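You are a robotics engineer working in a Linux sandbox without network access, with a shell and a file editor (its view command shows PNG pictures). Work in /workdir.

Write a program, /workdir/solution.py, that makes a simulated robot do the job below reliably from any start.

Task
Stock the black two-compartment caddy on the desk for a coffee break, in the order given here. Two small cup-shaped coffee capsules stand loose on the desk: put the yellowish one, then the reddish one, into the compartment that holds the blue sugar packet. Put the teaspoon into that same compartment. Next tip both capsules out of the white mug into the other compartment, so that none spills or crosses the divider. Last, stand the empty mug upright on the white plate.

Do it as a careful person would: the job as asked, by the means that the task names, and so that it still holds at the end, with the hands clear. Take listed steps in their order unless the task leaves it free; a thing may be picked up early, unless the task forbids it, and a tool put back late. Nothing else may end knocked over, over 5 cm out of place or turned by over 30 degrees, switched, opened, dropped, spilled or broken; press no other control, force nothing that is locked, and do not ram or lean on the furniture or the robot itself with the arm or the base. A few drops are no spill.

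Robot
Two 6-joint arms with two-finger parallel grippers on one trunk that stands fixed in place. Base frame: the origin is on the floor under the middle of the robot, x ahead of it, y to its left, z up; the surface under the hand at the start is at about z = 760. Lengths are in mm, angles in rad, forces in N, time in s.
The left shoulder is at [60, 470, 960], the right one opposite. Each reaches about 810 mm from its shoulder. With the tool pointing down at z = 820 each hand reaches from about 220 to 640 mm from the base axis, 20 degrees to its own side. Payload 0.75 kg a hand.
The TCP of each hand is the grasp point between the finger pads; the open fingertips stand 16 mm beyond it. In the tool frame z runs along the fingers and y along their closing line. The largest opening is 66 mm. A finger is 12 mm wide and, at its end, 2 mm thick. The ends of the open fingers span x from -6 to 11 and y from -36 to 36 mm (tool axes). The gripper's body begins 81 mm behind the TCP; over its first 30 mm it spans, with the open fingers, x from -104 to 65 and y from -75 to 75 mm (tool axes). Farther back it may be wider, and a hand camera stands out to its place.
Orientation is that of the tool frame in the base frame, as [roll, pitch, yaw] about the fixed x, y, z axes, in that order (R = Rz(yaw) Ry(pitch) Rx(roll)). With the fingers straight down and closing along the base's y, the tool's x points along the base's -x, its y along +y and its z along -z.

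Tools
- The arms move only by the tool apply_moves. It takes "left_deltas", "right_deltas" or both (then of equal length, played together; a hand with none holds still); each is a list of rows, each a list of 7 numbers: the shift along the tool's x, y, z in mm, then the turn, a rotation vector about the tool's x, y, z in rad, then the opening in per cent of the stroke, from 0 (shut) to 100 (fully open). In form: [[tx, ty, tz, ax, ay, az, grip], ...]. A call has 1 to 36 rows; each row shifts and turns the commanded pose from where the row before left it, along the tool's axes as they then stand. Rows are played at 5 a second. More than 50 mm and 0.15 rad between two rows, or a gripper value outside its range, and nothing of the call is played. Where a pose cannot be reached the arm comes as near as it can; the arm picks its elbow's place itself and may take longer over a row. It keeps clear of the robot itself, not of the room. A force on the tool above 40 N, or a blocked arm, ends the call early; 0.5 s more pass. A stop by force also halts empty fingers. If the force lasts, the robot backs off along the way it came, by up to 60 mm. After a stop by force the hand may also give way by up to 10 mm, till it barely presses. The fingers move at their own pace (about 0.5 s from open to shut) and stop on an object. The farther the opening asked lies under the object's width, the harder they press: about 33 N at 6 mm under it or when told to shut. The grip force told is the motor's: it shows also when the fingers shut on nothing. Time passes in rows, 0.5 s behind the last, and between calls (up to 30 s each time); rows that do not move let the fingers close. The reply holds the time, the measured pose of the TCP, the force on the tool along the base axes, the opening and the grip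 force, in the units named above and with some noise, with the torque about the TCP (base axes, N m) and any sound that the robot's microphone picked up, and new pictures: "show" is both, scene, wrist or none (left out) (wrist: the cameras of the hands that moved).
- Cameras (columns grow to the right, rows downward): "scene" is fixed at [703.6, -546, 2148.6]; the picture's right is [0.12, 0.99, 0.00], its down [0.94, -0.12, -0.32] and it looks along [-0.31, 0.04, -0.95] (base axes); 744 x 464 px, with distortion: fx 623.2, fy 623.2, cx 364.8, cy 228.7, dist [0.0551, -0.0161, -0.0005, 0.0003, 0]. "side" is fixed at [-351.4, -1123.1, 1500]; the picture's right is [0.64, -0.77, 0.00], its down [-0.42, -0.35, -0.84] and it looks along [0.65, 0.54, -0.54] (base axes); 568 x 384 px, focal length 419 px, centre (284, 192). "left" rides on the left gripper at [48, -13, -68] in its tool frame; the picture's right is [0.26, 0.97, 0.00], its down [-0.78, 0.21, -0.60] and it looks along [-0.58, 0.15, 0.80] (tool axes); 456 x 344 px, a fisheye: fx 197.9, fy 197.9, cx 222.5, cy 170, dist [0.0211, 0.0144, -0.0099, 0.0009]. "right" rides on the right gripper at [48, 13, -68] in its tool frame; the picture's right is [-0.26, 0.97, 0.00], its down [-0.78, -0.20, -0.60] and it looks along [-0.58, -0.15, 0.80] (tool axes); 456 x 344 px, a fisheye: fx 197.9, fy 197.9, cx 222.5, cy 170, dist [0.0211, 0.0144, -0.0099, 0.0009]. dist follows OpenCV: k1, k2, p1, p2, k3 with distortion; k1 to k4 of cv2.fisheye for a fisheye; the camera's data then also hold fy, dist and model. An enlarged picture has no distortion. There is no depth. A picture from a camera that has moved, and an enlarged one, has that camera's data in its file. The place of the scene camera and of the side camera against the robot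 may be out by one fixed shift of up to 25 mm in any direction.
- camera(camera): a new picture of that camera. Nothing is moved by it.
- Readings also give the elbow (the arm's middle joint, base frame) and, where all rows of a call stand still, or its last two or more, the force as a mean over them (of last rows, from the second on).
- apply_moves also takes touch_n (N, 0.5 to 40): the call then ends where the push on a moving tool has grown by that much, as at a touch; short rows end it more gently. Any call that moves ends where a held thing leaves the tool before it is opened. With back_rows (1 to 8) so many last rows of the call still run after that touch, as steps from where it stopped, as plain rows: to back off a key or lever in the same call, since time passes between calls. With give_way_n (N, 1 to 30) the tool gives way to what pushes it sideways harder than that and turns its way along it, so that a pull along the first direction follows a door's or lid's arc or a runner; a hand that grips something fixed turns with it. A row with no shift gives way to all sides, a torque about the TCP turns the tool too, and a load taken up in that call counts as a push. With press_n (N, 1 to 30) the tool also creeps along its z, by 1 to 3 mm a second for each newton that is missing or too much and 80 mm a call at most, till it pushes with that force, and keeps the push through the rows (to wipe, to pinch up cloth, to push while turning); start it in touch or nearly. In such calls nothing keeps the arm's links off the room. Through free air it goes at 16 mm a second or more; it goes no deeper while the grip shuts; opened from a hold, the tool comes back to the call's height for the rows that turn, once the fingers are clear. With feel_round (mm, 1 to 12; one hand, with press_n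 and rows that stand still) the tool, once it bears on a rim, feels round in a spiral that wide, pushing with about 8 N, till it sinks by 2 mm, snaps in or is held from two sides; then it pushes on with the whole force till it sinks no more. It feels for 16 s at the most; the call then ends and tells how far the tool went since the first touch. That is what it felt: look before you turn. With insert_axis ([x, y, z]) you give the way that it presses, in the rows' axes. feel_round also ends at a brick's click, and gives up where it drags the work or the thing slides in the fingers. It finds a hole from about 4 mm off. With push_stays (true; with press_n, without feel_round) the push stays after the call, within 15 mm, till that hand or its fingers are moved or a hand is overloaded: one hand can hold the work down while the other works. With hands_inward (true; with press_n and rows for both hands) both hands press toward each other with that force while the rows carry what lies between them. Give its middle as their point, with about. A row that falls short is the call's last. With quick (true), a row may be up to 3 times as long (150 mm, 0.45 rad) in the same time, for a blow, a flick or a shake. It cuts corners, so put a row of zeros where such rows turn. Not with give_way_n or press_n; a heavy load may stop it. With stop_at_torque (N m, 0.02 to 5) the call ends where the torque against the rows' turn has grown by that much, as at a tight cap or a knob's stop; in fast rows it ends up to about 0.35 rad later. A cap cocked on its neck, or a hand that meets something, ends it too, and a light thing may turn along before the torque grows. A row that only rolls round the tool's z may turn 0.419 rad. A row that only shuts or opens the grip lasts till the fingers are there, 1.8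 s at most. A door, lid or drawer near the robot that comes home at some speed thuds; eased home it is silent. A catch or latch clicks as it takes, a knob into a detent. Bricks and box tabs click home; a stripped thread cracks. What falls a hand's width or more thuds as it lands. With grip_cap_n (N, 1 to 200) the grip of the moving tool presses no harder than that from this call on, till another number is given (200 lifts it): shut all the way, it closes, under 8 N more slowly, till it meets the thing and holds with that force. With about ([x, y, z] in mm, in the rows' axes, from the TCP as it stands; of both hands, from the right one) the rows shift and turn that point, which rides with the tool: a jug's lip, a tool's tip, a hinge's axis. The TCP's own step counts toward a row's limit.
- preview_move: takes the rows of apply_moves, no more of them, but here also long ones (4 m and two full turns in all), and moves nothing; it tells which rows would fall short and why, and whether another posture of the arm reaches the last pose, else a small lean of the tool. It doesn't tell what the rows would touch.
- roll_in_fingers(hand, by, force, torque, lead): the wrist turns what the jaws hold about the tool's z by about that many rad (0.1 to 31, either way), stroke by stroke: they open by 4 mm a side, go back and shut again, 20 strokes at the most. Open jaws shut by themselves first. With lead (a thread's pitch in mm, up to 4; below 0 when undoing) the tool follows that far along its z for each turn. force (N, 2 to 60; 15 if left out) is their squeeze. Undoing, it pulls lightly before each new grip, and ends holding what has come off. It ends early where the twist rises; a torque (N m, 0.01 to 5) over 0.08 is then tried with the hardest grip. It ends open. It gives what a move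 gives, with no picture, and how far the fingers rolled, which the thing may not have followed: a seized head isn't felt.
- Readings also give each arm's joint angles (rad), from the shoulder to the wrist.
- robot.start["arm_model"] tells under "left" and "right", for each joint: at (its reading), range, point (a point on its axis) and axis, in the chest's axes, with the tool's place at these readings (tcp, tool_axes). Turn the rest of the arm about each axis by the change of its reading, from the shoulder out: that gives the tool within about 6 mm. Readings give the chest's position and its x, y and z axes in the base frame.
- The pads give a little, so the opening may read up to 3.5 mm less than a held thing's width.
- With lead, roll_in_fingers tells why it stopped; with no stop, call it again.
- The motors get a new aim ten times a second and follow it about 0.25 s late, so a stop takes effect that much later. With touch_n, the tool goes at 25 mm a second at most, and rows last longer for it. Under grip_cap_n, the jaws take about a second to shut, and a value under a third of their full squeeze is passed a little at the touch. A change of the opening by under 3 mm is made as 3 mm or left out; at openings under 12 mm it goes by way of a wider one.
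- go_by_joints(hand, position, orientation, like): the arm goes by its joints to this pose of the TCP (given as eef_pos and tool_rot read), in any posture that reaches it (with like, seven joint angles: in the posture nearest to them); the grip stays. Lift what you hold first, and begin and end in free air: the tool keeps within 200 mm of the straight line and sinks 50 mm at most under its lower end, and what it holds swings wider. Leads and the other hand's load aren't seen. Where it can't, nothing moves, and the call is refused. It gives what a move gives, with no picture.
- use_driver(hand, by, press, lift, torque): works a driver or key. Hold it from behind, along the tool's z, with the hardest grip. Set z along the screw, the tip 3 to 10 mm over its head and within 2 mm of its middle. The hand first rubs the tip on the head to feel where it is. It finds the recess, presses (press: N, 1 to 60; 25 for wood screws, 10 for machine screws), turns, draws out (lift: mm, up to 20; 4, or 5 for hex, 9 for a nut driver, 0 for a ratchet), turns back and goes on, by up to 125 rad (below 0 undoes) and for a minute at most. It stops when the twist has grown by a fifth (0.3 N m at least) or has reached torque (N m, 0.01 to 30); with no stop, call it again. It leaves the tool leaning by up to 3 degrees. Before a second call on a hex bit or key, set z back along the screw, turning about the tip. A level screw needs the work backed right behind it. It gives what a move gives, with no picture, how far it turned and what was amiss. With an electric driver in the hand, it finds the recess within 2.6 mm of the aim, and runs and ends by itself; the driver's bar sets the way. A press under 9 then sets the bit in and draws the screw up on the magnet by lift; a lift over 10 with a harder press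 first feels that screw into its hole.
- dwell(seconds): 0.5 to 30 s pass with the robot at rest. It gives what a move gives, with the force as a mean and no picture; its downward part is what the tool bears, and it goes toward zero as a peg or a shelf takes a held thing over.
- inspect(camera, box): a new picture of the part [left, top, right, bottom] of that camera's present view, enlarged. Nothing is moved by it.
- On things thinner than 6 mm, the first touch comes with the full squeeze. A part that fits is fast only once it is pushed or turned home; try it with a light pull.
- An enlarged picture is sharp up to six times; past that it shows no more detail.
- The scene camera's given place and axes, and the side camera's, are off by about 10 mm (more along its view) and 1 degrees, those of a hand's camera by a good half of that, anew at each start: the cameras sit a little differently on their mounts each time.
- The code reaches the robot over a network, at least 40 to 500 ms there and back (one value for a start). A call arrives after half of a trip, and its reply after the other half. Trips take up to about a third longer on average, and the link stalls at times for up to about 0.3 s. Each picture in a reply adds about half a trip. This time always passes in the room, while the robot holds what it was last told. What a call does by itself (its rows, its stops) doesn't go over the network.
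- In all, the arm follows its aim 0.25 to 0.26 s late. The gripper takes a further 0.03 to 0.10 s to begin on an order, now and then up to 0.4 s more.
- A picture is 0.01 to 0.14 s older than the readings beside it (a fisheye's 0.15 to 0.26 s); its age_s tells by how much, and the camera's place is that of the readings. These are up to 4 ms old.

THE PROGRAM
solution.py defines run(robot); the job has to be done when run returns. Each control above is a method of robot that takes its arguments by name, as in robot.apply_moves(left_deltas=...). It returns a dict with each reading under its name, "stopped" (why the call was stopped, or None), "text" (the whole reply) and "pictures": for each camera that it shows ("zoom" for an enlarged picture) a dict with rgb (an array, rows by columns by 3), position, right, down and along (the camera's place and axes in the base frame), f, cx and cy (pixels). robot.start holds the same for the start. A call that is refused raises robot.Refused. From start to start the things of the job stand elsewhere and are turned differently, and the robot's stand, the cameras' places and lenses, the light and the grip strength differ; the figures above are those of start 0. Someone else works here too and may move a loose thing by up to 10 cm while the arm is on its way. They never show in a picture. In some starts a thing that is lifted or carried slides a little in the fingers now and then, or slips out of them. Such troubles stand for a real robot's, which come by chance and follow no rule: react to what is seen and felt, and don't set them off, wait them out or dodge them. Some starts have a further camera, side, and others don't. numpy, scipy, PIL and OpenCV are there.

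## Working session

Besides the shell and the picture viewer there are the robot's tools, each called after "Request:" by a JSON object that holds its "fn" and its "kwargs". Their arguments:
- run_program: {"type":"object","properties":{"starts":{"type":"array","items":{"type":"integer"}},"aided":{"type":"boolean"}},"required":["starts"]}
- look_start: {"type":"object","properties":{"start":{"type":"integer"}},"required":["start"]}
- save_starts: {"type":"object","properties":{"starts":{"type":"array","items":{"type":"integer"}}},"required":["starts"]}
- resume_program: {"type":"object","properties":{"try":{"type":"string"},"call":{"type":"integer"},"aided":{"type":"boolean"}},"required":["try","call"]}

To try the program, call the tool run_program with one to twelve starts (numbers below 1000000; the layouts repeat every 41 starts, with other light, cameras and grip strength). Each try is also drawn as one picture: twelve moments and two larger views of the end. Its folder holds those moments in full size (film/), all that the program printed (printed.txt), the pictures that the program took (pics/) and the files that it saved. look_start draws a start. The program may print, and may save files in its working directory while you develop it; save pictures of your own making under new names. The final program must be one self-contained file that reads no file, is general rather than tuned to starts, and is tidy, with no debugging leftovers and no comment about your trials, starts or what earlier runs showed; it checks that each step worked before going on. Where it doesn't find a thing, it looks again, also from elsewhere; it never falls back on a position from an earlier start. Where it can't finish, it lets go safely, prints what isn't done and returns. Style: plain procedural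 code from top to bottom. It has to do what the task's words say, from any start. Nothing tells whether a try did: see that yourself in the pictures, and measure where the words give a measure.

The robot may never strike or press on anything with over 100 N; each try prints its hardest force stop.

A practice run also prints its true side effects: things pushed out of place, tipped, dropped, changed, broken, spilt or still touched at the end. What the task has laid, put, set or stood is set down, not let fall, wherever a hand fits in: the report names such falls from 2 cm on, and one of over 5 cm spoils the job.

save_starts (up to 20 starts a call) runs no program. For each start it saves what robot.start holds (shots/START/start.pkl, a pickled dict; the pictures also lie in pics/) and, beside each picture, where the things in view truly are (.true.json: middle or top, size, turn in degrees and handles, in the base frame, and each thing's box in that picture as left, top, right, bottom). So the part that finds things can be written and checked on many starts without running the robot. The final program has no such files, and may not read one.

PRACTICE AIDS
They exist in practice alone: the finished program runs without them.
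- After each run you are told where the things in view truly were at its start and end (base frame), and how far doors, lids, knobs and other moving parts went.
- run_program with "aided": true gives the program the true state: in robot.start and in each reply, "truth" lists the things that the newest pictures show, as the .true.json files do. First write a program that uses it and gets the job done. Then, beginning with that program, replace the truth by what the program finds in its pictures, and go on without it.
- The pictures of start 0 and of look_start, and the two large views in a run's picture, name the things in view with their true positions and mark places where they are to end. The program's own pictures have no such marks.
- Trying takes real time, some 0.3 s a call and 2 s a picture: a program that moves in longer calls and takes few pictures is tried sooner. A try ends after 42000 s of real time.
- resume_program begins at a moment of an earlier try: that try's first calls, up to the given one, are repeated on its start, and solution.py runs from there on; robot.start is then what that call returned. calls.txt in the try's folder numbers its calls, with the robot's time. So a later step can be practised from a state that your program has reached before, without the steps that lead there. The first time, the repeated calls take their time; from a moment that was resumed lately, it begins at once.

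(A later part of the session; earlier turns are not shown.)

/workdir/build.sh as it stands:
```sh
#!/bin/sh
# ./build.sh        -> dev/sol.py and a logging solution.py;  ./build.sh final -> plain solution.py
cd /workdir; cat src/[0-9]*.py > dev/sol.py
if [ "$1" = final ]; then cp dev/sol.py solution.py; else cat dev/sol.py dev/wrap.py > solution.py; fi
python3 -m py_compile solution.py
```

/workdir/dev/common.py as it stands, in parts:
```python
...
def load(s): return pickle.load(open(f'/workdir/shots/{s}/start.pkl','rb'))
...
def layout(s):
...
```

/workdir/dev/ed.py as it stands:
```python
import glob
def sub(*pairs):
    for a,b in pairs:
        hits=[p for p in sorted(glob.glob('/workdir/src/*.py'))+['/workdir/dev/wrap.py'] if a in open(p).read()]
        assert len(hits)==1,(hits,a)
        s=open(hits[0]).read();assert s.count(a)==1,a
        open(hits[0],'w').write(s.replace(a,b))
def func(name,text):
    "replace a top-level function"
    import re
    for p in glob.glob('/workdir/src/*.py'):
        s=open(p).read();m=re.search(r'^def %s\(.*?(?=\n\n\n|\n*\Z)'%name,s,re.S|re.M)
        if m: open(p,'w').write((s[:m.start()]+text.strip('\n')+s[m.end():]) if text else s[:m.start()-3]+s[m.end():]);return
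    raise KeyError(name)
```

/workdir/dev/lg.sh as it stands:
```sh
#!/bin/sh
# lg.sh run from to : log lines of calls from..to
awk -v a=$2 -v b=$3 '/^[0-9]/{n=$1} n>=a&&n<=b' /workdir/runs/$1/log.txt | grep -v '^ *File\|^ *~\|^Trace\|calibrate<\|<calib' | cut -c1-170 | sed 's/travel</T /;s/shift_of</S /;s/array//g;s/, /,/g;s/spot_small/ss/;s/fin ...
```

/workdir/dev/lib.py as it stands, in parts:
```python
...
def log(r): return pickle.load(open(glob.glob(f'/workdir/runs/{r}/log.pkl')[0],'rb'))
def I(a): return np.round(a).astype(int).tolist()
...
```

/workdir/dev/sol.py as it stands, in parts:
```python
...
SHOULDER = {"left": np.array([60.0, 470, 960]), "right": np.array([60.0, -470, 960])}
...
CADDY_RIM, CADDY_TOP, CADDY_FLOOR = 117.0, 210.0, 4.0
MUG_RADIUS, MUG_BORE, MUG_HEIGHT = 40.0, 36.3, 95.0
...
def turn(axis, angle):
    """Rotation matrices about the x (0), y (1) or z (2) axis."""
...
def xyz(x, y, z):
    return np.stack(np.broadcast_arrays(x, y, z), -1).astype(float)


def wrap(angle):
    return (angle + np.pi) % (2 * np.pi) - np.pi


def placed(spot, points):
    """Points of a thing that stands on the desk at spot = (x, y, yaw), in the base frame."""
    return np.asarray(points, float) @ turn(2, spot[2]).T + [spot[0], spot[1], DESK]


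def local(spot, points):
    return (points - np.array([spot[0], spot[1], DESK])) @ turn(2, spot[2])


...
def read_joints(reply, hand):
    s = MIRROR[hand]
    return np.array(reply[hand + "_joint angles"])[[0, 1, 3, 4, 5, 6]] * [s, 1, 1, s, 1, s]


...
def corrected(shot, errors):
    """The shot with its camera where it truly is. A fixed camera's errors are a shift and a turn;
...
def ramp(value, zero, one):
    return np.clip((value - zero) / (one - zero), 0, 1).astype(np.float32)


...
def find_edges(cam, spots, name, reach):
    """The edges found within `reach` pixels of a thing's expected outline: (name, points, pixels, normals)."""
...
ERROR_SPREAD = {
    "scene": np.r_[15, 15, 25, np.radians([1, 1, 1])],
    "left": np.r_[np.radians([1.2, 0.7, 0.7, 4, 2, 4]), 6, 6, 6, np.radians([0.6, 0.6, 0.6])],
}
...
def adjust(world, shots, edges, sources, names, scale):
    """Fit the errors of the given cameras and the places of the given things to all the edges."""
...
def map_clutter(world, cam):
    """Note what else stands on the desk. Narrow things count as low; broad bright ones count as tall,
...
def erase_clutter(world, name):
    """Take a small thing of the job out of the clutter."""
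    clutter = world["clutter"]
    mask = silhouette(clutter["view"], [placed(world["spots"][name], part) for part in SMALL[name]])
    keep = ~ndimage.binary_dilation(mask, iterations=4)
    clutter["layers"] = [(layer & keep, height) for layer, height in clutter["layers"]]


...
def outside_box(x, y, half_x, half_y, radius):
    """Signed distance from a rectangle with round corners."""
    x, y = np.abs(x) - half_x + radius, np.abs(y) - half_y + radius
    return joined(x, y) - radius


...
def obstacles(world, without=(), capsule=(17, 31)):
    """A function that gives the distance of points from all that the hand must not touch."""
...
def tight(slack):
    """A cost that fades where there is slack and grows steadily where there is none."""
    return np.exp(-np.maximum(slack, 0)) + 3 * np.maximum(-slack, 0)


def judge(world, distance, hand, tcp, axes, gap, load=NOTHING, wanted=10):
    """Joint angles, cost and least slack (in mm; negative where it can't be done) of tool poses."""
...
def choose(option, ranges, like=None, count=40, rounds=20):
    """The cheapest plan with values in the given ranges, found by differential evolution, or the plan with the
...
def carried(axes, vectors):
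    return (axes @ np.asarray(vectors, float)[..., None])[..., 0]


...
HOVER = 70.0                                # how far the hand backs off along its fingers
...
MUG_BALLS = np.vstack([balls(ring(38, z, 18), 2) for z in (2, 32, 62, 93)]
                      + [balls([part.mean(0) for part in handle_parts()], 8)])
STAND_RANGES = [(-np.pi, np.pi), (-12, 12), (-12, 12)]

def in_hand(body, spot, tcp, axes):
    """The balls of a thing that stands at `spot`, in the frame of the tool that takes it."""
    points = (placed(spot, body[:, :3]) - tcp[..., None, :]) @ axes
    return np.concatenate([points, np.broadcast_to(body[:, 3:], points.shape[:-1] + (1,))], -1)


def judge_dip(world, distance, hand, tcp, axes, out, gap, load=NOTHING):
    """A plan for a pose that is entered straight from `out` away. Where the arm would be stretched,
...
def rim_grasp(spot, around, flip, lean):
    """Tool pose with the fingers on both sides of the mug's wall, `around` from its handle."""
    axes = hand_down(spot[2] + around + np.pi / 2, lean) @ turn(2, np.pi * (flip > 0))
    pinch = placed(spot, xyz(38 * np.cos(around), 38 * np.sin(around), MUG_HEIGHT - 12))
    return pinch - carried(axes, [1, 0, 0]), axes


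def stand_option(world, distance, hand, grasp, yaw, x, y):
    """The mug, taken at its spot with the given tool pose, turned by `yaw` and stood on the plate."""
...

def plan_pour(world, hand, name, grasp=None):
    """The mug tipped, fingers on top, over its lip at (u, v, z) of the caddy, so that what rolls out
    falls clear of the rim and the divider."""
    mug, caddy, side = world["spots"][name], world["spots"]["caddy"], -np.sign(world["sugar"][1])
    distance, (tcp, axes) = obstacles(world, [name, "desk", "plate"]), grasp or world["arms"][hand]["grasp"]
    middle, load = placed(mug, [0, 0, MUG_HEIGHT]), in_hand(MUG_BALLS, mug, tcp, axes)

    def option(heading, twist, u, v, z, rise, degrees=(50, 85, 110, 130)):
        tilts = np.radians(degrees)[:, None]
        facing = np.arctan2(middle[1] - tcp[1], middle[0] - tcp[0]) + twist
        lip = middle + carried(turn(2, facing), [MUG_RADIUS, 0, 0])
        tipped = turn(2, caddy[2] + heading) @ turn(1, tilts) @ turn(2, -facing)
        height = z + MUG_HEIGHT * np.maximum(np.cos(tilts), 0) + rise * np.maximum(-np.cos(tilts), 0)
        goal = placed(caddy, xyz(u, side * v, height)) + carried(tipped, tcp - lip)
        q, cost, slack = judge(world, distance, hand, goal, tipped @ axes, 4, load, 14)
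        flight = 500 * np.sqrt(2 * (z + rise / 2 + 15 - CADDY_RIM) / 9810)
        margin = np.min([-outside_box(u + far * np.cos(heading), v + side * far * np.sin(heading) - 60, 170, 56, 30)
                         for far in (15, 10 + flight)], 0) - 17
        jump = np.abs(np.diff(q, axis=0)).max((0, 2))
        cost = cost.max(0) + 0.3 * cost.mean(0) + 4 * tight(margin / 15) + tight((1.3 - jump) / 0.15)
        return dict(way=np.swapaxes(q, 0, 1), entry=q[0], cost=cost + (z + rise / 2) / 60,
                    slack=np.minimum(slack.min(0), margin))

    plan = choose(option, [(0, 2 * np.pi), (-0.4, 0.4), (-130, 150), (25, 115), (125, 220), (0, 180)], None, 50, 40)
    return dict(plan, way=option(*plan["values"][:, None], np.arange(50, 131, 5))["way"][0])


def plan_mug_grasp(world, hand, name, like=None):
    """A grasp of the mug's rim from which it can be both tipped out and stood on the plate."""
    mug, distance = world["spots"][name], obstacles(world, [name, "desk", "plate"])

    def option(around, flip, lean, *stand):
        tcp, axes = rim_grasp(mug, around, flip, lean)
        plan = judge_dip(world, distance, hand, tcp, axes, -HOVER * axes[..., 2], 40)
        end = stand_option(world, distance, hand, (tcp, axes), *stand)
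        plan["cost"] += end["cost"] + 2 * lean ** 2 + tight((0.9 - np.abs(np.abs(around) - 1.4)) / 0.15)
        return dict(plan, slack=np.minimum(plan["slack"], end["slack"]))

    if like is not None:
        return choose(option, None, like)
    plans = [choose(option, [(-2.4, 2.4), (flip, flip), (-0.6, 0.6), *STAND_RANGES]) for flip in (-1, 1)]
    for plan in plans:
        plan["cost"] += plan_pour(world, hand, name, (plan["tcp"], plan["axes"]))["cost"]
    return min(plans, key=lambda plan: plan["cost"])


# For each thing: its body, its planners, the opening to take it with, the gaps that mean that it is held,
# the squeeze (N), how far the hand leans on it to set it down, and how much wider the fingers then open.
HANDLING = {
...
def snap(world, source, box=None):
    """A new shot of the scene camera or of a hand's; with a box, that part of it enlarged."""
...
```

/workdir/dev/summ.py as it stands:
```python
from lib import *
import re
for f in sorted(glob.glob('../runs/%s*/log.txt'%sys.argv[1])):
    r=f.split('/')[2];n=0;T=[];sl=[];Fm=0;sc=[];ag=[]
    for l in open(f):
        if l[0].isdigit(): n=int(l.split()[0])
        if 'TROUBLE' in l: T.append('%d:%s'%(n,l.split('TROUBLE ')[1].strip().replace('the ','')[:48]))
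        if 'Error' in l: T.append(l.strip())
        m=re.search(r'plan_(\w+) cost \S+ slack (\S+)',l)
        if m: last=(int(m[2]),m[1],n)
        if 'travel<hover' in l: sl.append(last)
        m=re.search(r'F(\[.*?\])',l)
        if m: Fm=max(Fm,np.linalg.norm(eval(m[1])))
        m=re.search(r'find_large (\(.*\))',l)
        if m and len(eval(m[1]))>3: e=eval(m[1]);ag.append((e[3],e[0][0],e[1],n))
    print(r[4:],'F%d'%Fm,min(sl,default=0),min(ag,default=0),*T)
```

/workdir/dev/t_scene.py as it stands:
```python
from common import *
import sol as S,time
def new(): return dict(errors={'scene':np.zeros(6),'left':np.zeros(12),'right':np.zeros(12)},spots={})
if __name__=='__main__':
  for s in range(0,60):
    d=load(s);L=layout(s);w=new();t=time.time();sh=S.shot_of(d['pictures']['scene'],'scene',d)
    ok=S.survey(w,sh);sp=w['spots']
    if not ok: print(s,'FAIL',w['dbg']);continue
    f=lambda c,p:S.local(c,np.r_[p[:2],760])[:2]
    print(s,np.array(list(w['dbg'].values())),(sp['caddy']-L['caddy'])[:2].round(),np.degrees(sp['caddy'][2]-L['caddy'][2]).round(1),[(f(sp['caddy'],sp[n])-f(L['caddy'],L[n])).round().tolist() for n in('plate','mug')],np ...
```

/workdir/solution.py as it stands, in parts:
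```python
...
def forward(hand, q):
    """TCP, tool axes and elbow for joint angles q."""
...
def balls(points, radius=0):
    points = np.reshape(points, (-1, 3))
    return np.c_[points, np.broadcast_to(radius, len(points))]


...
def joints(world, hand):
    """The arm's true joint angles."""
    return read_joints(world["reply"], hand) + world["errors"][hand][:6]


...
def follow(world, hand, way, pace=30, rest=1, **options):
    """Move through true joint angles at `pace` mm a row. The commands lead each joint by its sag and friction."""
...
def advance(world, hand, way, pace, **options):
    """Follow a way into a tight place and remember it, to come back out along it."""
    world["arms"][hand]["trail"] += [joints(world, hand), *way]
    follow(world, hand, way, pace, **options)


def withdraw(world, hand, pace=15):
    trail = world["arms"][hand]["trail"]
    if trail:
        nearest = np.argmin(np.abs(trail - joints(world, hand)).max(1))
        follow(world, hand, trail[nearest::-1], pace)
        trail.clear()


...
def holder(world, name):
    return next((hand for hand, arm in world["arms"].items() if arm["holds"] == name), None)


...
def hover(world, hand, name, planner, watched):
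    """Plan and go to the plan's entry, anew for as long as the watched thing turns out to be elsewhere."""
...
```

```bash
cd /workdir && dev/lg.sh 015_start65 94 118; ls runs/015_start65 runs/015_start65/film; for r in runs/01[345]*; do echo $r $(grep plan_pour $r/log.txt | tail -1 | cut -c1-150); done
```

```text
94 sharpen<search
 ss tea r 1.0 [(0.33,-86,39)]
95 T park r t240 rows36 at[-321,-289,378] gap65.4/0N F[-1,10,-9]
96 survey<overview
 fl (scene,caddy,True,0.98,[0,0],-10)
 fl (scene,plate,True,1.0,[43,-310],0)
 fl (scene,mug,True,0.94,[-126,-282],175)
 plan_pour cost 6.75 slack 3 [ 2.39 -0.28 -59.41 95.05 143.5 151.69]
 plan_pour cost 5.37 slack 11 [ 4.02 0.28 147.6 25. 173.14 33.88]
 plan_mug_grasp cost 5.41 slack 37 [-137,-246,83] [-1.35 1. -0.01 -0.19 0.23 0.08]
97 T hover r t246 rows15 at[-133,-245,158] gap65.4/0N F[1,-3,7]
98 S hover
 fl (right,mug,True,0.89,[-127,-283],174)
 plan_mug_grasp cost 0.03 slack 37 [-137,-247,83] [-1.35 1. -0.01 -0.19 0.23 0.08]
99 reach<take r t249 rows4 at[-136,-245,123] gap39.5/0N F[2,0,6]
100 S take
 fl (right,mug,True,0.79,[-127,-282],175)
 plan_mug_grasp cost 0.03 slack 37 [-138,-246,83] [-1.35 1. -0.01 -0.19 0.23 0.08]
101 reach<take r t251 rows6 at[-136,-245,82] gap39.5/0N F[2,-2,7]
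102 set_fingers<take r t253 rows4 at[-136,-246,82] gap4.9/33N F[0,1,7]
103 set_fingers<take r t255 rows4 at[-136,-246,82] gap4.9/33N F[0,0,8]
104 withdraw<take r t258 rows9 at[-136,-243,155] gap4.9/33N F[-1,-1,-13]
 plan_pour cost 5.78 slack 15 [ 3.86 0.38 149.39 26.11 198.84 43.79]
105 T hover r t264 rows22 at[202,3,305] gap4.9/33N F[-1,-2,1]
106 S hover
 fl (scene,caddy,True,0.91,[0,0],-10)
107 tip_out r t272 rows34 at[132,-62,292] gap4.9/33N F[-12,6,4] [heard: thud,thud]
108 withdraw<tip_out r t276 rows17 at[200,4,301] gap4.9/34N F[-22,6,-10]
109 mug_is_empty<tip_out
 mug_is_empty True
110 stand_mug
 fl (scene,plate,True,1.0,[43,-310],0)
 plan_stand cost 0.03 slack 37 [33,-273,89] [ 0.02 -0.01 0.01]
111 T hover r t283 rows20 at[35,-272,145] gap4.9/33N F[4,-2,4]
112 S hover
 fl (right,plate,True,0.9,[41,-308],1)
 plan_stand cost 0.03 slack 37 [31,-271,89] [ 0.02 -0.01 0.01]
113 reach<set_down r t285 rows3 at[33,-271,119] gap4.9/33N F[3,-2,3]
114 set_down<stand_mug r t287 rows8 at[32,-270,87] gap4.9/32N F[7,-6,13]
115 set_fingers<set_down r t289 rows4 at[32,-270,84] gap29.6/0N F[4,-3,5]
116 withdraw<set_down r t291 rows6 at[33,-270,140] gap29.6/0N F[-2,2,-9]
117 stand_mug
 fl (right,plate,True,1.0,[43,-308],1)
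 fl (right,mug,True,0.89,[38,-306],186)
118 T park r t297 rows17 at[-324,-287,385] gap65.7/0N F[2,-12,8]
runs/015_start65:
calls.txt
film
film.png
log.pkl
log.txt
pics
printed.txt
solution.py

runs/015_start65/film:
00_0s.png
01_38s.png
02_73s.png
03_101s.png
04_145s.png
05_216s.png
06_297s.png
07_436s.png
08_493s.png
09_554s.png
10_679s.png
11_747s.png
runs/013_start45
runs/013_start50 plan_pour cost 4.41 slack 13 [ 3.12 -0.12 -33.95 60.91 125. 148.75]
runs/014_start44 plan_pour cost 3.88 slack 17 [ 3.1 -0.06 -41.46 61.87 125.17 114.37]
runs/014_start45
runs/014_start55 plan_pour cost 5.04 slack 11 [ 2.66 -0.05 -60.3 81.43 129.41 119.81]
runs/014_start57 plan_pour cost 5.46 slack 9 [ 2.33 -0.09 -85.18 92.57 125.79 109.74]
runs/014_start58
runs/014_start61 plan_pour cost 5.61 slack 15 [ 3.82 0.35 148.03 27.82 173.9 92.2 ]
runs/014_start72 plan_pour cost 4.32 slack 15 [ 3.21 -0.15 -55.68 64.85 125.39 84.86]
runs/014_start73 plan_pour cost 5.15 slack 13 [ 2.32 -0.13 -86.09 91.75 125.88 99.96]
runs/015_start58 plan_pour cost 5.18 slack 11 [ 2.5 -0.04 -72.55 86.79 126.12 112.28]
runs/015_start65 plan_pour cost 5.78 slack 15 [ 3.86 0.38 149.39 26.11 198.84 43.79]
runs/015_start87
```

```bash
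cd /workdir; cat dev/mk_worlds.py dev/t_plan.py; ls -la /tmp/*.pkl; cp -r src src_v2; python3 -c "import mujoco" ; python3 -c "import pybullet"
```

```text
from common import *
import sol as S
from t_scene import new
W={}
for s in range(60):
    d=load(s);w=new();sh=S.shot_of(d['pictures']['scene'],'scene',d);S.survey(w,sh);W[s]=w
pickle.dump(W,open('/tmp/worlds.pkl','wb'))
from t_clut import *
from multiprocessing import Pool
def one(s):
    w=full(s);c=w['spots']['caddy'];o='%d'%s;t=time.time();I=lambda a:np.round(a).astype(int).tolist()
    if 'small' in sys.argv:
      for n in S.SMALL:
        g,r,B=(S.plan_spoon_grasp,S.plan_spoon_release,S.SPOON_BALLS) if n=='teaspoon' else (S.plan_capsule_grasp,S.plan_capsule_release,S.CAPSULE_BALLS)
        h='left' if c[1]>-300 else 'right'
        p=g(w,h,n);load=S.in_hand(B,w['spots'][n],p['tcp'],p['axes']);q=r(w,h,n,load)
        at=(q['tcp']+load[:,:3]@q['axes'].T).mean(0);w['spots'][n]=np.r_[at[:2],0]
        tl=lambda a:np.degrees(np.arccos(-a[2,2]))
        o+=' | g%d t%d r%d t%d y%d %s'%(p['slack'],tl(p['axes']),q['slack'],tl(q['axes']),np.degrees(S.wrap(np.arctan2(q['axes'][1,0],q['axes'][0,0])-c[2])),I(S.local(c,at)))+(' f%d'%q['fall'] if 'fall' in q else '')
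    else:
        p=S.plan_mug_grasp(w,'right');q=p['pour']
        o+=' %.2f s%d %s pour s%d m%d %s %s %s %s'%(p['cost'],p['slack'],I(np.degrees(p['values'])),q['slack'],q['margin'],I(np.degrees(q['values'][:2])),I(q['values'][2:]),I(np.degrees(q['q'][0,3:])),I(np.degrees(q['q'][-1])))
    return o+' %.1fs'%(time.time()-t)
if __name__=='__main__':
  for o in Pool(2).imap(one,[0,1,3,4,6,9,12,14,17,20,27,31,33,35,40]): print(o)
-rw-r--r-- 1 agent agent  18950872 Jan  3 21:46 /tmp/cal0.pkl
-rw-r--r-- 1 agent agent  18950872 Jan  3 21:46 /tmp/cal15.pkl
-rw-r--r-- 1 agent agent  18950872 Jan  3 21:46 /tmp/cal21.pkl
-rw-r--r-- 1 agent agent     33832 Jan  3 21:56 /tmp/worlds.pkl
-rw-r--r-- 1 agent agent 138048161 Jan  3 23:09 /tmp/zooms.pklTraceback (most recent call last):
  File "<string>", line 1, in <module>
    import pybullet
ModuleNotFoundError: No module named 'pybullet'
```

View /workdir/runs/015_start65/film/06_297s.png

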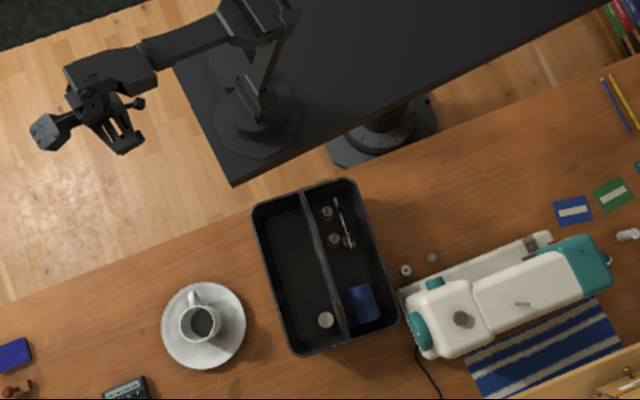

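```bash
cd /workdir/dev && tail -5 common.py && cat > worlds.py <<'E'
from lib import *
class Fake:
    Refused=RuntimeError
    def __init__(s,d): s.start=d
    def camera(s,camera): return s.start
def make(s):
    d=load(s);w=dict(robot=Fake(d),reply=d,spots={},hands=[],doubted={n:[] for n in S.SMALL},errors={k:0*v for k,v in S.ERROR_SPREAD.items()},
        arms={h:dict(S.EMPTY,command=S.read_joints(d,h),play=np.zeros(6),opening=66,trail=[]) for h in S.SHOULDER})
    L=layout(s);sh=S.snap(w,'scene')
    w['spots']={'caddy':L['caddy'],'mug':L['mug'],'plate':np.r_[L['plate'],0]}
    for reach in (20,12,8,4,2):
        cam=S.corrected(sh,w['errors']);S.adjust(w,[sh],[[S.find_edges(cam,w['spots'],n,reach) for n in S.SHAPES]],['scene'],[],max(reach/4,.6))
    S.map_clutter(w,S.corrected(sh,w['errors']));w['sugar']=np.array([107,57,117.])
    for n,p in zip(S.SMALL,[np.r_[c,0] for c in L['caps']][:2]+[L['spoon']]): w['spots'][n]=p;S.erase_clutter(w,n)
    w['hands']=[h for h in ('right','left') if np.linalg.norm(L['caddy'][:2]-S.SHOULDER[h][:2])<780]
    return w
if __name__=='__main__':
    for s in range(41):
        L=layout(s);c=L['caddy'];print(s,I(S.local(c,S.SHOULDER['right'])[:2]),I(S.local(c,np.r_[L['mug'][:2],0])[:2]),round(np.degrees(S.wrap(L['mug'][2]-c[2]))),I(S.local(c,np.r_[L['plate'],0])[:2]),len(L['caps']),end=' | ')
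E
cd .. && ./build.sh && cd dev && OMP_NUM_THREADS=1 python3 worlds.py | tr -d ' ,' | sed 's/|/ /g' | head -c 10; OMP_NUM_THREADS=1 python3 worlds.py | sed 's/, /,/g'
```

```text
    L['plate']=np.array([t for t in T if t['name']=='used plate'][0]['centre'][:2])
    L['caps']=[np.array(t['centre'][:2]) for t in T if t['name']=='coffee capsule' and t['centre'][2]<777]
    t=[t for t in T if t['name']=='teaspoon'][0]; L['spoon']=np.r_[t['centre'][:2],np.radians(t['yaw'])]
    L['T']=T
    return L
0[-350108]0 [-350,108] [-138,-221] -180 [2,-319] 2 | 1 [-455,-203] [-138,-221] -180 [2,-320] 2 | 2 [-369,37] [-142,-219] -180 [-3,-320] 2 | 3 [-387,-436] [-139,-220] -180 [-118,-384] 2 | 4 [-509,-161] [-140,-220] -180 [-66,-403] 2 | 5 [-378,42] [-138,-222] -180 [2,-320] 2 | 6 [-360,15] [-140,-220] -180 [0,-320] 2 | 7 [-388,48] [-138,-221] -180 [2,-321] 2 | 8 [-462,-7] [-139,-221] -180 [27,-305] 2 | 9 [-353,-328] [-139,-220] -180 [-1,-320] 2 | 10 [-325,-404] [-138,-221] -180 [2,-320] 2 | 11 [-520,-131] [-138,-221] -180 [19,-296] 2 | 12 [-485,-62] [-138,-221] -180 [-106,-381] 2 | 13 [-360,10] [-138,-221] -180 [1,-320] 2 | 14 [-487,-145] [-140,-220] -180 [-93,-407] 2 | 15 [-339,65] [-139,-220] -180 [34,-249] 2 | 16 [-515,-36] [-141,-219] -180 [-1,-320] 2 | 17 [-500,-100] [-139,-221] -180 [33,-295] 2 | 18 [-441,-177] [-137,-221] -180 [3,-321] 2 | 19 [-467,-90] [-138,-221] -180 [1,-320] 2 | 20 [-429,19] [-139,-220] -180 [35,-282] 2 | 21 [-361,97] [-140,-220] -180 [15,-282] 2 | 22 [-395,146] [-137,-222] 180 [29,-250] 2 | 23 [-364,-428] [-138,-221] -180 [30,-306] 2 | 24 [-388,39] [-140,-220] -180 [27,-261] 2 | 25 [-441,-105] [-140,-219] -180 [-85,-429] 2 | 26 [-339,-460] [-140,-219] -180 [-70,-428] 2 | 27 [-444,-401] [-138,-221] -180 [2,-320] 2 | 28 [-358,14] [-138,-221] -180 [40,-295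] 2 | 29 [-363,14] [-139,-220] -180 [-87,-381] 2 | 30 [-380,-333] [-138,-221] -180 [2,-320] 2 | 31 [-521,66] [-141,-220] -180 [-82,-412] 2 | 32 [-518,-52] [-138,-221] -180 [35,-286] 2 | 33 [-371,24] [-140,-219] -180 [22,-297] 2 | 34 [-433,-384] [-139,-221] -180 [2,-320] 2 | 35 [-484,-169] [-139,-221] -180 [2,-320] 2 | 36 [-380,41] [-141,-219] -180 [-2,-320] 2 | 37 [-516,-67] [-141,-219] -180 [-2,-320] 2 | 38 [-428,-388] [-142,-218] -180 [35,-276] 2 | 39 [-467,-96] [-139,-220] -180 [31,-306] 2 | 40 [-364,-321] [-141,-220] -180 [24,-293] 2 | 
```

```bash
cd /workdir/dev && cat > e.py <<'E'
from ed import *
func('plan_pour','''
def plan_pour(world, hand, name, grasp=None):
    """The mug tipped over its lip at (u, v, z) of the caddy: low in the compartment, and so that what rolls out
    falls clear of the rim and the divider."""
    mug, caddy, side = world["spots"][name], world["spots"]["caddy"], -np.sign(world["sugar"][1])
    distance, (tcp, axes) = obstacles(world, [name, "desk", "plate"]), grasp or world["arms"][hand]["grasp"]
    middle, load = placed(mug, [0, 0, MUG_HEIGHT]), in_hand(MUG_BALLS, mug, tcp, axes)

    def option(flip, skew, twist, u, v, z, rise, degrees=(45, 70, 90, 108, 125)):
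        tilts, heading = np.radians(degrees)[:, None], skew + np.pi * (flip > 0)
        facing = np.arctan2(middle[1] - tcp[1], middle[0] - tcp[0]) + twist
        lip = middle + carried(turn(2, facing), [MUG_RADIUS, 0, 0])
        tipped = turn(2, caddy[2] + heading) @ turn(1, tilts) @ turn(2, -facing)
        height = z + (220 - z) * ramp(tilts, 1.55, 0.8) + rise * ramp(tilts, 1.7, 2.2)
        goal = placed(caddy, xyz(u, side * v, height)) + carried(tipped, tcp - lip)
        q, cost, slack = judge(world, distance, hand, goal, tipped @ axes, 4, load, 12)
        flight = 500 * np.sqrt(2 * np.maximum(z + rise / 2 + 30 - CADDY_RIM, 0) / 9810)
        falls = [xyz(u, side * (v - 60), 0) + carried(turn(2, heading), xyz(15 + far * flight, across, 0))
                 for far in (0, 1) for across in (-17, 17)]
        margin = np.min([-outside_box(*fall.T[:2], 170, 56, 30) for fall in falls], 0) - 17
        jump = np.abs(np.diff(q, axis=0)).max((0, 2))
        cost = cost.max(0) + 0.3 * cost.mean(0) + 4 * tight(margin / 10) + tight((1.3 - jump) / 0.15)
        return dict(way=np.swapaxes(q, 0, 1), entry=q[0], cost=cost + (z + rise / 2) / 40,
                    slack=np.minimum(slack.min(0), margin))

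    ranges = [(-1, 1), (-0.9, 0.9), (-1.7, 1.7), (-130, 130), (40, 100), (75, 170), (0, 100)]
    plan = choose(option, ranges, None, 50, 40)
    return dict(plan, way=option(*plan["values"][:, None], np.arange(45, 126, 5))["way"][0])
''')
func('plan_mug_grasp','''
def plan_mug_grasp(world, hand, name, like=None):
    """A grasp of the mug's rim from which it can be both tipped out and stood on the plate.
    The hand leans along the rim, so that it stays over the caddy while the mug dips in."""
    mug, distance = world["spots"][name], obstacles(world, [name, "desk", "plate"])

    def option(around, flip, lean, *stand):
        tcp, axes = rim_grasp(mug, around, flip, lean)
        plan = judge_dip(world, distance, hand, tcp, axes, -HOVER * axes[..., 2], 40)
        end = stand_option(world, distance, hand, (tcp, axes), *stand)
        plan["cost"] += end["cost"] + (np.abs(around) - np.pi / 2) ** 2
        return dict(plan, slack=np.minimum(plan["slack"], end["slack"]))

    if like is not None:
        return choose(option, None, like)
    plans = [choose(option, [(-2.2, 2.2), (flip, flip), (lean, lean), *STAND_RANGES])
             for flip in (-1, 1) for lean in (-MUG_LEAN, MUG_LEAN)]
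    for plan in plans:
        plan["cost"] += plan_pour(world, hand, name, (plan["tcp"], plan["axes"]))["cost"]
    return min(plans, key=lambda plan: plan["cost"])
''')
sub(('STAND_RANGES = [(-np.pi','MUG_LEAN = 0.7\nSTAND_RANGES = [(-np.pi'))
E
python3 e.py && cd .. && ./build.sh && cd dev && cat > t_pour.py <<'E'
from worlds import *
from multiprocessing import Pool
def one(s):
    w=make(s);o=''
    for lean in map(float,sys.argv[1].split(',')):
        S.MUG_LEAN=lean;t=time.time();P=[];old=S.plan_pour
        def f(*a): r=old(*a);P.append((a[3][0],r));return r
        S.plan_pour=f;p=S.plan_mug_grasp(w,'right','mug');S.plan_pour=old
        q=[r for k,r in P if k is p['tcp']][0]
        o+='%d %.1f g%d %s | c%.1f s%d f%d %s %s q%s %s %.0fs\n'%(s,p['cost'],p['slack'],I(np.degrees(p['values'][:4])),q['cost'],q['slack'],q['values'][0]>0,I(np.degrees(q['values'][1:3])),I(q['values'][3:]),I(np.degrees(q['way'][-1,3:])),[round(float(r['cost']),1) for k,r in P],time.time()-t)
    return o.replace(', ',',')
if __name__=='__main__':
  for o in Pool(2).imap(one,[int(a) for a in sys.argv[2:]]): print(o,end='')
E
OMP_NUM_THREADS=1 python3 t_pour.py 0.5,0.8 0 1 3 4 6 9 17 22 26 27 31
```

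```text
0 4.1 g37 [90,-57,29,81] | c4.0 s13 f1 [0,97] [-48,60,99,43] q[110,93,-162] [4.4,4.0,4.0,5.1] 4s
0 3.5 g37 [90,57,-46,-13] | c3.4 s12 f1 [0,-53] [-78,61,76,44] q[81,88,-132] [3.6,3.4,3.4,3.5] 4s
1 5.0 g37 [88,-57,29,-60] | c4.9 s12 f1 [0,66] [-61,61,142,14] q[-131,88,150] [6.5,4.9,5.3,4.7] 4s
1 3.8 g37 [88,-57,46,-81] | c3.7 s12 f1 [0,83] [15,63,77,25] q[-146,59,162] [5.6,3.7,4.4,5.2] 4s
3 3.7 g37 [90,-57,29,-1] | c3.7 s14 f1 [0,85] [-46,60,87,47] q[-110,86,150] [5.0,3.7,5.6,4.3] 4s
3 3.2 g37 [88,-57,46,-3] | c3.2 s12 f1 [-1,86] [-35,60,76,25] q[-99,71,142] [4.2,3.2,3.8,3.2] 4s
4 4.9 g37 [98,57,-29,1] | c4.8 s13 f1 [1,-24] [-28,59,113,43] q[159,92,-121] [7.1,5.5,4.8,6.2] 4s
4 3.9 g25 [-71,57,46,5] | c3.7 s13 f1 [-8,85] [-87,64,102,2] q[-138,66,-17] [6.0,3.9,4.2,3.7] 4s
6 4.1 g37 [90,57,-29,0] | c4.1 s12 f1 [-1,-36] [-55,61,101,44] q[104,106,-139] [6.5,5.5,4.1,6.0] 4s
6 3.7 g37 [90,57,-46,1] | c3.6 s12 f1 [0,-50] [-53,60,79,49] q[100,84,-136] [4.8,3.7,3.6,4.0] 4s
9 3.7 g37 [89,-57,29,-2] | c3.7 s10 f1 [1,80] [-45,61,77,47] q[-109,93,161] [4.7,3.7,5.7,4.4] 4s
9 3.3 g37 [88,-57,46,-30] | c3.2 s12 f1 [0,85] [-18,60,76,26] q[-109,71,156] [4.8,3.2,5.2,3.6] 4s
17 4.5 g37 [94,57,-29,3] | c4.4 s15 f1 [0,-27] [-50,60,111,44] q[149,97,-123] [7.3,6.1,4.4,6.6] 4s
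17 4.0 g37 [92,57,-46,10] | c3.9 s14 f1 [0,-43] [-20,60,89,48] q[138,69,-126] [6.3,4.4,3.9,4.3] 4s
22 4.1 g37 [89,57,-29,-21] | c4.0 s13 f1 [0,-38] [-57,60,102,47] q[99,102,-119] [4.4,3.9,4.0,3.9] 4s
22 3.5 g37 [90,57,-46,-11] | c3.4 s11 f1 [0,-54] [-83,60,76,43] q[86,87,-127] [3.6,3.3,3.4,4.4] 4s
26 3.6 g37 [90,-57,29,0] | c3.6 s11 f1 [0,83] [-45,61,81,44] q[-101,91,145] [4.7,3.6,5.4,4.4] 4s
26 3.2 g37 [89,-57,46,-2] | c3.2 s13 f1 [0,85] [-29,60,77,25] q[-94,74,140] [3.9,3.2,3.7,3.7] 4s
27 3.7 g37 [90,-57,29,-63] | c3.7 s13 f1 [0,85] [-45,60,85,43] q[-119,83,152] [4.5,3.7,5.6,4.5] 4s
27 3.5 g36 [84,-57,46,-64] | c3.4 s12 f1 [-5,91] [-35,62,83,23] q[-109,65,149] [4.3,3.4,4.2,3.4] 4s
31 4.2 g37 [89,57,-29,-68] | c4.1 s11 f1 [0,-36] [-54,60,99,45] q[125,93,-119] [5.4,4.9,4.1,6.2] 4s
31 3.5 g37 [90,57,-46,-30] | c3.5 s11 f1 [0,-53] [-79,60,76,44] q[114,74,-127] [4.1,3.9,3.5,3.6] 4s
```

```bash
cd /workdir && sed -i 's/^MUG_LEAN = 0.7/MUG_LEAN = 0.8/' src/32_grasp.py && cat > dev/inj_mug.py <<'E'

def stock(world, name): pass
def mug_is_empty(world, hand): return True
def count_tipped(world): pass
_tip = tip_out
def tip_out(world):
    _tip(world)
    hand = holder(world, 'mug')
    way = hover(world, hand, 'mug', plan_pour, 'caddy')['way']
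    advance(world, hand, way[:10], 10)
    try:
        for cap in (24, 18, 13, 9):
            follow(world, hand, joints(world, hand), rest=8, grip_cap_n=cap)
    finally:
        follow(world, hand, joints(world, hand), rest=3, grip_cap_n=200)
    withdraw(world, hand)
E
./build.sh && cat dev/inj_mug.py >> solution.py && cat > dev/inhand.py <<'E'
from lib import *
for r in sys.argv[1:]:
    L=log(r);print(r)
    for c in L['calls']:
        st=c['state'];h=[h for h in st.get('arms',{}) if st['arms'][h]['holds']=='mug']
        if not h or 'right_eef_pos' not in c['reply']: continue
        h=h[0];a=st['arms'][h];p,R,_=S.forward(h,S.read_joints(c['reply'],h)+st['errors'][h][:6])
        t=[t for t in c['reply']['truth'] if t['name']=='coffee mug']
        if not t: continue
        t=t[0];X=p+S.in_hand(S.balls([[19,0,47.5],[19,0,48.5]]),st['spots']['mug'],*a['grasp'])[:,:3]@R.T
        caps=[I(S.local(st['spots']['caddy'],np.array(k['centre'])))+[k['tilt']] for k in c['reply']['truth'] if k['name']=='coffee capsule']
        print(c['n'],c['st'][0][:6],'%.0fN gap%.1f'%(c['reply'][h+'_gripper_force'],c['reply'][h+'_finger_gap']),'tilt',t['tilt'],round(np.degrees(np.arccos((X[1]-X[0])[2]))),'d',I((t['centre']-X[0])@S.turn(2,st['spots']['caddy'][2])),[k for k in caps if k[1]<100] if t['tilt']>115 else '',c['reply'].get('heard',''))
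E
```

```text
(no output)
```

Request:
{"fn": "run_program", "kwargs": {"starts": [65,42,67], "aided": true}}

```text
start 65: the program ran to its end; ended at 340 s after 139 calls; force stops 0; side effects: coffee mug tipped; picture: runs/016_start65/film.png
truly, at the start (base frame, mm): coffee capsule middle [330.0, -306.0, 773.0], turned 32.0 degrees; caddy top [448.0, -484.0, 764.0], turned 175.0 degrees; coffee capsule middle [387.0, -313.0, 773.0], turned 142.0 degrees; teaspoon middle [409.0, -178.0, 767.0], turned -56.0 degrees; coffee mug middle [266.0, -748.0, 807.0], turned 175.0 degrees; caddy top [438.0, -601.0, 764.0], turned 175.0 degrees; coffee capsule middle [301.0, -751.0, 780.0], turned 175.0 degrees; coffee capsule middle [267.0, -748.0, 780.0], turned 175.0 degrees; used plate middle [447.0, -805.0, 770.0], turned 4.0 degrees; sharpener crank middle [420.0, 469.0, 801.0], turned to 0.0 degrees (shut 0.0, open 360.0); shavings drawer middle [411.0, 524.0, 780.0], slid to 0.0 (shut 0.0, open 60.0); blunt pencil middle [423.0, 393.0, 763.0], turned 176.0 degrees; blunt pencil middle [421.0, 368.0, 763.0], turned 174.0 degrees; stitch selector middle [599.0, -308.0, 965.0], turned to 0.0 degrees (shut 0.0, open 70.0)
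truly, at the end (base frame, mm): coffee capsule middle [330.0, -306.0, 773.0], turned 32.0 degrees; caddy top [448.0, -479.0, 764.0], turned 174.0 degrees; coffee capsule middle [387.0, -313.0, 773.0], turned 142.0 degrees; teaspoon middle [409.0, -178.0, 767.0], turned -56.0 degrees; coffee mug middle [424.0, -819.0, 798.0], turned 138.0 degrees; caddy top [436.0, -596.0, 764.0], turned 174.0 degrees; used plate middle [447.0, -805.0, 770.0], turned 4.0 degrees; sharpener crank middle [420.0, 469.0, 801.0], turned to 0.0 degrees (shut 0.0, open 360.0); shavings drawer middle [411.0, 524.0, 780.0], slid to 0.0 (shut 0.0, open 60.0)
truly, parts that move: sharpener crank turns from 0 (shut) to 360 (open) degrees: 0 at the start, 0 to 0 on the way, 0 at the end; shavings drawer slides from 0 (shut) to 60 (open) mm: 0 at the start, 0 to 0 on the way, 0 at the end; stitch selector turns from 0 (shut) to 70 (open) degrees: 0 at the start, 0 to 0 on the way, 0 at the end; handwheel turns from 0 (shut) to 360 (open) degrees: -0 at the start, -0 to -0 on the way, -0 at the end; winder spindle turns from 0 (shut) to 360 (open) degrees: 0 at the start, 0 to 0 on the way, 0 at the end; charger contact 1 slides from 0 (shut) to 4 (open) mm: -0 at the start, -0 to -0 on the way, -0 at the end; charger contact 2 slides from 0 (shut) to 4 (open) mm: -0 at the start, -0 to -0 on the way, -0 at the end; charger contact 3 slides from 0 (shut) to 4 (open) mm: -0 at the start, -0 to -0 on the way, -0 at the end
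Not done, because the mug is no longer where it was: stand the mug on the plate; make sure of both capsules in the other compartment

start 42: the program ran to its end; ended at 154 s after 73 calls; force stops 0; side effects: coffee mug tipped; capsule on the floor; picture: runs/016_start42/film.png
truly, at the start (base frame, mm): coffee capsule middle [605.0, -450.0, 773.0], turned 141.0 degrees; caddy top [552.0, -651.0, 764.0], turned 130.0 degrees; coffee capsule middle [637.0, -564.0, 773.0], turned -3.0 degrees; teaspoon middle [677.0, -369.0, 767.0], turned 160.0 degrees; coffee mug middle [238.0, -710.0, 807.0], turned 130.0 degrees; caddy top [463.0, -726.0, 764.0], turned 130.0 degrees; coffee capsule middle [260.0, -736.0, 780.0], turned 130.0 degrees; coffee capsule middle [238.0, -710.0, 780.0], turned 130.0 degrees; used plate middle [263.0, -895.0, 770.0], turned 130.0 degrees
truly, at the end (base frame, mm): coffee capsule middle [605.0, -450.0, 773.0], turned 141.0 degrees; caddy top [552.0, -651.0, 764.0], turned 130.0 degrees; coffee capsule middle [637.0, -564.0, 773.0], turned -3.0 degrees; teaspoon middle [677.0, -369.0, 767.0], turned 160.0 degrees; coffee mug middle [151.0, -608.0, 31.0], turned -12.0 degrees; caddy top [463.0, -726.0, 764.0], turned 130.0 degrees; coffee capsule middle [401.0, 294.0, 13.0], turned 38.0 degrees; coffee capsule middle [130.0, -626.0, 18.0], turned 8.0 degrees; used plate middle [263.0, -895.0, 770.0], turned 130.0 degrees
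truly, parts that move: handwheel turns from 0 (shut) to 360 (open) degrees: -0 at the start, -0 to -0 on the way, -0 at the end; stitch selector turns from 0 (shut) to 70 (open) degrees: 0 at the start, 0 to 0 on the way, 0 at the end; winder spindle turns from 0 (shut) to 360 (open) degrees: 0 at the start, 0 to 0 on the way, 0 at the end; sewing speed dial turns from 0 (shut) to 70 (open) degrees: 0 at the start, 0 to 0 on the way, 0 at the end; charger contact 1 slides from 0 (shut) to 4 (open) mm: -0 at the start, -0 to -0 on the way, -0 at the end; letter scale tare button slides from 0 (shut) to 2 (open) mm: -0 at the start, -0 to -0 on the way, -0 at the end; charger contact 2 slides from 0 (shut) to 4 (open) mm: -0 at the start, -0 to -0 on the way, -0 at the end; charger contact 3 slides from 0 (shut) to 4 (open) mm: -0 at the start, -0 to -0 on the way, -0 at the end
Not done, because the plate is no longer where it was: stand the mug on the plate; make sure of both capsules in the other compartment

start 67: the program ran to its end; ended at 267 s after 103 calls; force stops 3, the hardest at 42 N; side effects: coffee mug tipped; picture: runs/016_start67/film.png
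truly, at the start (base frame, mm): coffee capsule middle [313.0, 228.0, 773.0], turned 96.0 degrees; caddy top [408.0, 43.0, 764.0], turned 179.0 degrees; coffee capsule middle [360.0, 153.0, 773.0], turned 91.0 degrees; teaspoon middle [440.0, 373.0, 767.0], turned 79.0 degrees; coffee mug middle [245.0, -232.0, 807.0], turned 179.0 degrees; caddy top [406.0, -74.0, 764.0], turned 179.0 degrees; coffee capsule middle [280.0, -233.0, 780.0], turned 179.0 degrees; coffee capsule middle [246.0, -232.0, 780.0], turned 179.0 degrees; used plate middle [330.0, -442.0, 770.0], turned -80.0 degrees; sewing start key middle [568.0, 501.0, 950.0], slid to -0.0 (shut 0.0, open 3.0); presser foot lever middle [612.0, 547.0, 965.0], turned to 0.1 degrees (shut 0.0, open 50.0); stitch selector middle [548.0, 229.0, 965.0], turned to 0.0 degrees (shut 0.0, open 70.0); bobbin cover middle [557.0, 502.0, 830.0], slid to 0.0 (shut 0.0, open 28.0); winder spindle middle [623.0, 230.0, 1033.0], turned to 0.0 degrees (shut 0.0, open 360.0); wound bobbin middle [567.0, 501.0, 822.0], turned 179.0 degrees; presser foot middle [608.0, 501.0, 848.0], slid to -0.0 (shut 0.0, open 6.0)
truly, at the end (base frame, mm): coffee capsule middle [313.0, 228.0, 773.0], turned 96.0 degrees; caddy top [408.0, 43.0, 764.0], turned 179.0 degrees; coffee capsule middle [360.0, 153.0, 773.0], turned 91.0 degrees; teaspoon middle [440.0, 373.0, 767.0], turned 79.0 degrees; coffee mug middle [327.0, -453.0, 822.0], turned -102.0 degrees; caddy top [406.0, -74.0, 764.0], turned 179.0 degrees; coffee capsule middle [311.0, -84.0, 777.0], turned 161.0 degrees; coffee capsule middle [287.0, -39.0, 777.0], turned -126.0 degrees; used plate middle [330.0, -442.0, 770.0], turned -80.0 degrees; sewing start key middle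 [568.0, 501.0, 950.0], slid to -0.0 (shut 0.0, open 3.0); presser foot lever middle [612.0, 547.0, 965.0], turned to 0.1 degrees (shut 0.0, open 50.0); rubber stamp middle [392.0, -715.0, 794.0], turned -91.0 degrees; ink pad middle [312.0, -713.0, 766.0], turned -91.0 degrees; bobbin cover middle [557.0, 502.0, 830.0], slid to 0.0 (shut 0.0, open 28.0); flat battery middle [495.0, -592.0, 766.0], turned -178.0 degrees; wound bobbin middle [567.0, 501.0, 822.0], turned 179.0 degrees
truly, parts that move: sewing start key slides from 0 (shut) to 3 (open) mm: -0 at the start, -0 to -0 on the way, -0 at the end; presser foot lever turns from 0 (shut) to 50 (open) degrees: 0.1 at the start, 0.1 to 0.1 on the way, 0.1 at the end; stitch selector turns from 0 (shut) to 70 (open) degrees: 0 at the start, 0 to 0 on the way, 0 at the end; bobbin cover slides from 0 (shut) to 28 (open) mm: 0 at the start, 0 to 0 on the way, 0 at the end; winder spindle turns from 0 (shut) to 360 (open) degrees: 0 at the start, 0 to 0 on the way, 0 at the end; presser foot slides from 0 (shut) to 6 (open) mm: -0 at the start, -0 to -0 on the way, -0 at the end; letter scale tare button slides from 0 (shut) to 2 (open) mm: -0 at the start, -0 to -0 on the way, -0 at the end; charger contact 1 slides from 0 (shut) to 4 (open) mm: -0 at the start, -0 to -0 on the way, -0 at the end
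```

```bash
cd /workdir/dev && python3 inhand.py 016_start65 016_start42 016_start67 | sed 's/, /,/g' | awk '/^016/{n=0} {n++} n<=14'; python3 summ.py 016 | cut -c1-300; grep -h 'plan_mug_grasp\|plan_pour' ../runs/016_start42/log.txt | sed -n '5p;8p'
```

```text
016_start65
28 withdr 33N gap5.7 tilt 19 2 d [18,-2,-10]  
29 travel 33N gap4.9 tilt 27 45 d [-9,7,-14]  
31 tip_ou 33N gap4.9 tilt 102 124 d [14,5,-14]  
32 withdr 33N gap4.6 tilt 23 44 d [-13,8,-16]  
33 travel 33N gap4.6 tilt 25 45 d [-12,9,-16]  
35 tip_ou 33N gap4.6 tilt 67 90 d [5,10,-20]  
36 tip_ou 20N gap4.6 tilt 67 90 d [5,9,-21]  
37 tip_ou 21N gap4.6 tilt 67 90 d [5,9,-21]  
38 tip_ou 14N gap4.9 tilt 67 90 d [5,9,-21]  
39 tip_ou 10N gap4.9 tilt 67 90 d [5,9,-20]  
40 tip_ou 34N gap4.6 tilt 67 90 d [5,9,-20]  
41 withdr 33N gap4.2 tilt 25 45 d [-13,10,-18]  
43 travel 33N gap4.2 tilt 29 1 d [27,6,-5]  
016_start42
28 withdr 32N gap8.3 tilt 13 3 d [2,-7,2]  
29 travel 33N gap7.1 tilt 27 45 d [-4,-10,-2]  
31 tip_ou 33N gap6.8 tilt 104 125 d [4,-5,-15]  
32 tip_ou 33N gap6.8 tilt 104 125 d [4,-5,-15]  
33 withdr 33N gap4.9 tilt 8 42 d [-20,-12,1]  
34 travel 33N gap4.9 tilt 11 45 d [-20,-12,-1]  
36 tip_ou 33N gap4.9 tilt 55 90 d [-9,-10,-19]  
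37 tip_ou 20N gap5.3 tilt 55 90 d [-10,-11,-19]  
38 tip_ou 20N gap5.3 tilt 55 90 d [-10,-11,-19]  
39 tip_ou 14N gap5.4 tilt 55 90 d [-11,-11,-20]  
40 tip_ou 10N gap5.4 tilt 36 90 d [-23,-14,-23]  
41 tip_ou 33N gap4.8 tilt 37 90 d [-21,-14,-23]  
42 withdr 33N gap4.8 tilt 11 44 d [-30,-14,4]  
016_start67
80 withdr 32N gap8.2 tilt 16 5 d [-6,-5,4]  
81 travel 33N gap8.2 tilt 32 45 d [-9,-3,1]  
83 tip_ou 33N gap8.2 tilt 110 124 d [-8,-3,-8]  thud
84 withdr 33N gap7.8 tilt 30 45 d [-12,-3,1]  
85 travel 34N gap7.8 tilt 30 45 d [-11,-3,0]  
87 tip_ou 33N gap7.8 tilt 74 90 d [-12,-3,-6]  
88 tip_ou 18N gap5.1 tilt 36 90 d [-34,-9,-22]  
89 tip_ou 16N gap5.1 tilt 36 90 d [-34,-9,-22]  
90 tip_ou 13N gap5.1 tilt 36 90 d [-34,-9,-23]  
91 tip_ou 10N gap5.1 tilt 36 90 d [-34,-9,-23]  
92 tip_ou 33N gap5.1 tilt 36 90 d [-35,-8,-23]  
93 withdr 34N gap4.7 tilt 10 45 d [-40,-8,3]  
95 travel 33N gap4.7 tilt 53 1 d [-26,-7,27]  
start42 F39 (11, 'pour', 28) (0.0, 'r', 'plate', 48) 45:plate is no longer where it was 48:plate is no longer where it was 51:plate is no longer where it was 54:plate is no longer where it was 57:plate is no longer where it was 60:plate is no longer where it was 63:plate is no longer where it was 66
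start65 F30 (11, 'pour', 32) (0.0, 'l', 'mug', 110) 49:mug doesn't stand on plate 59:mug has moved 66:mug has moved 78:mug has moved 83:mug is no longer where it was 105:mug doesn't stand on plate 119:mug is no longer where it was 138:mug is no longer where it was
start67 F35 (14, 'pour', 80) (0.1, 'r', 'mug', 101) 43:stopped in row 2 (right hand): force on tool pas 55:stopped in row 2 (right hand): force on tool pas 66:stopped in row 2 (right hand): force on tool pas 101:mug doesn't stand on plate
    plan_mug_grasp cost 3.67 slack 37 [-140, -260, 82] [ 1.54 -1.    0.8  -1.33 -0.25 -0.03]
    plan_pour cost 3.65 slack 11  [ 1.    0.    1.46 25.65 60.16 79.88 20.84]
```

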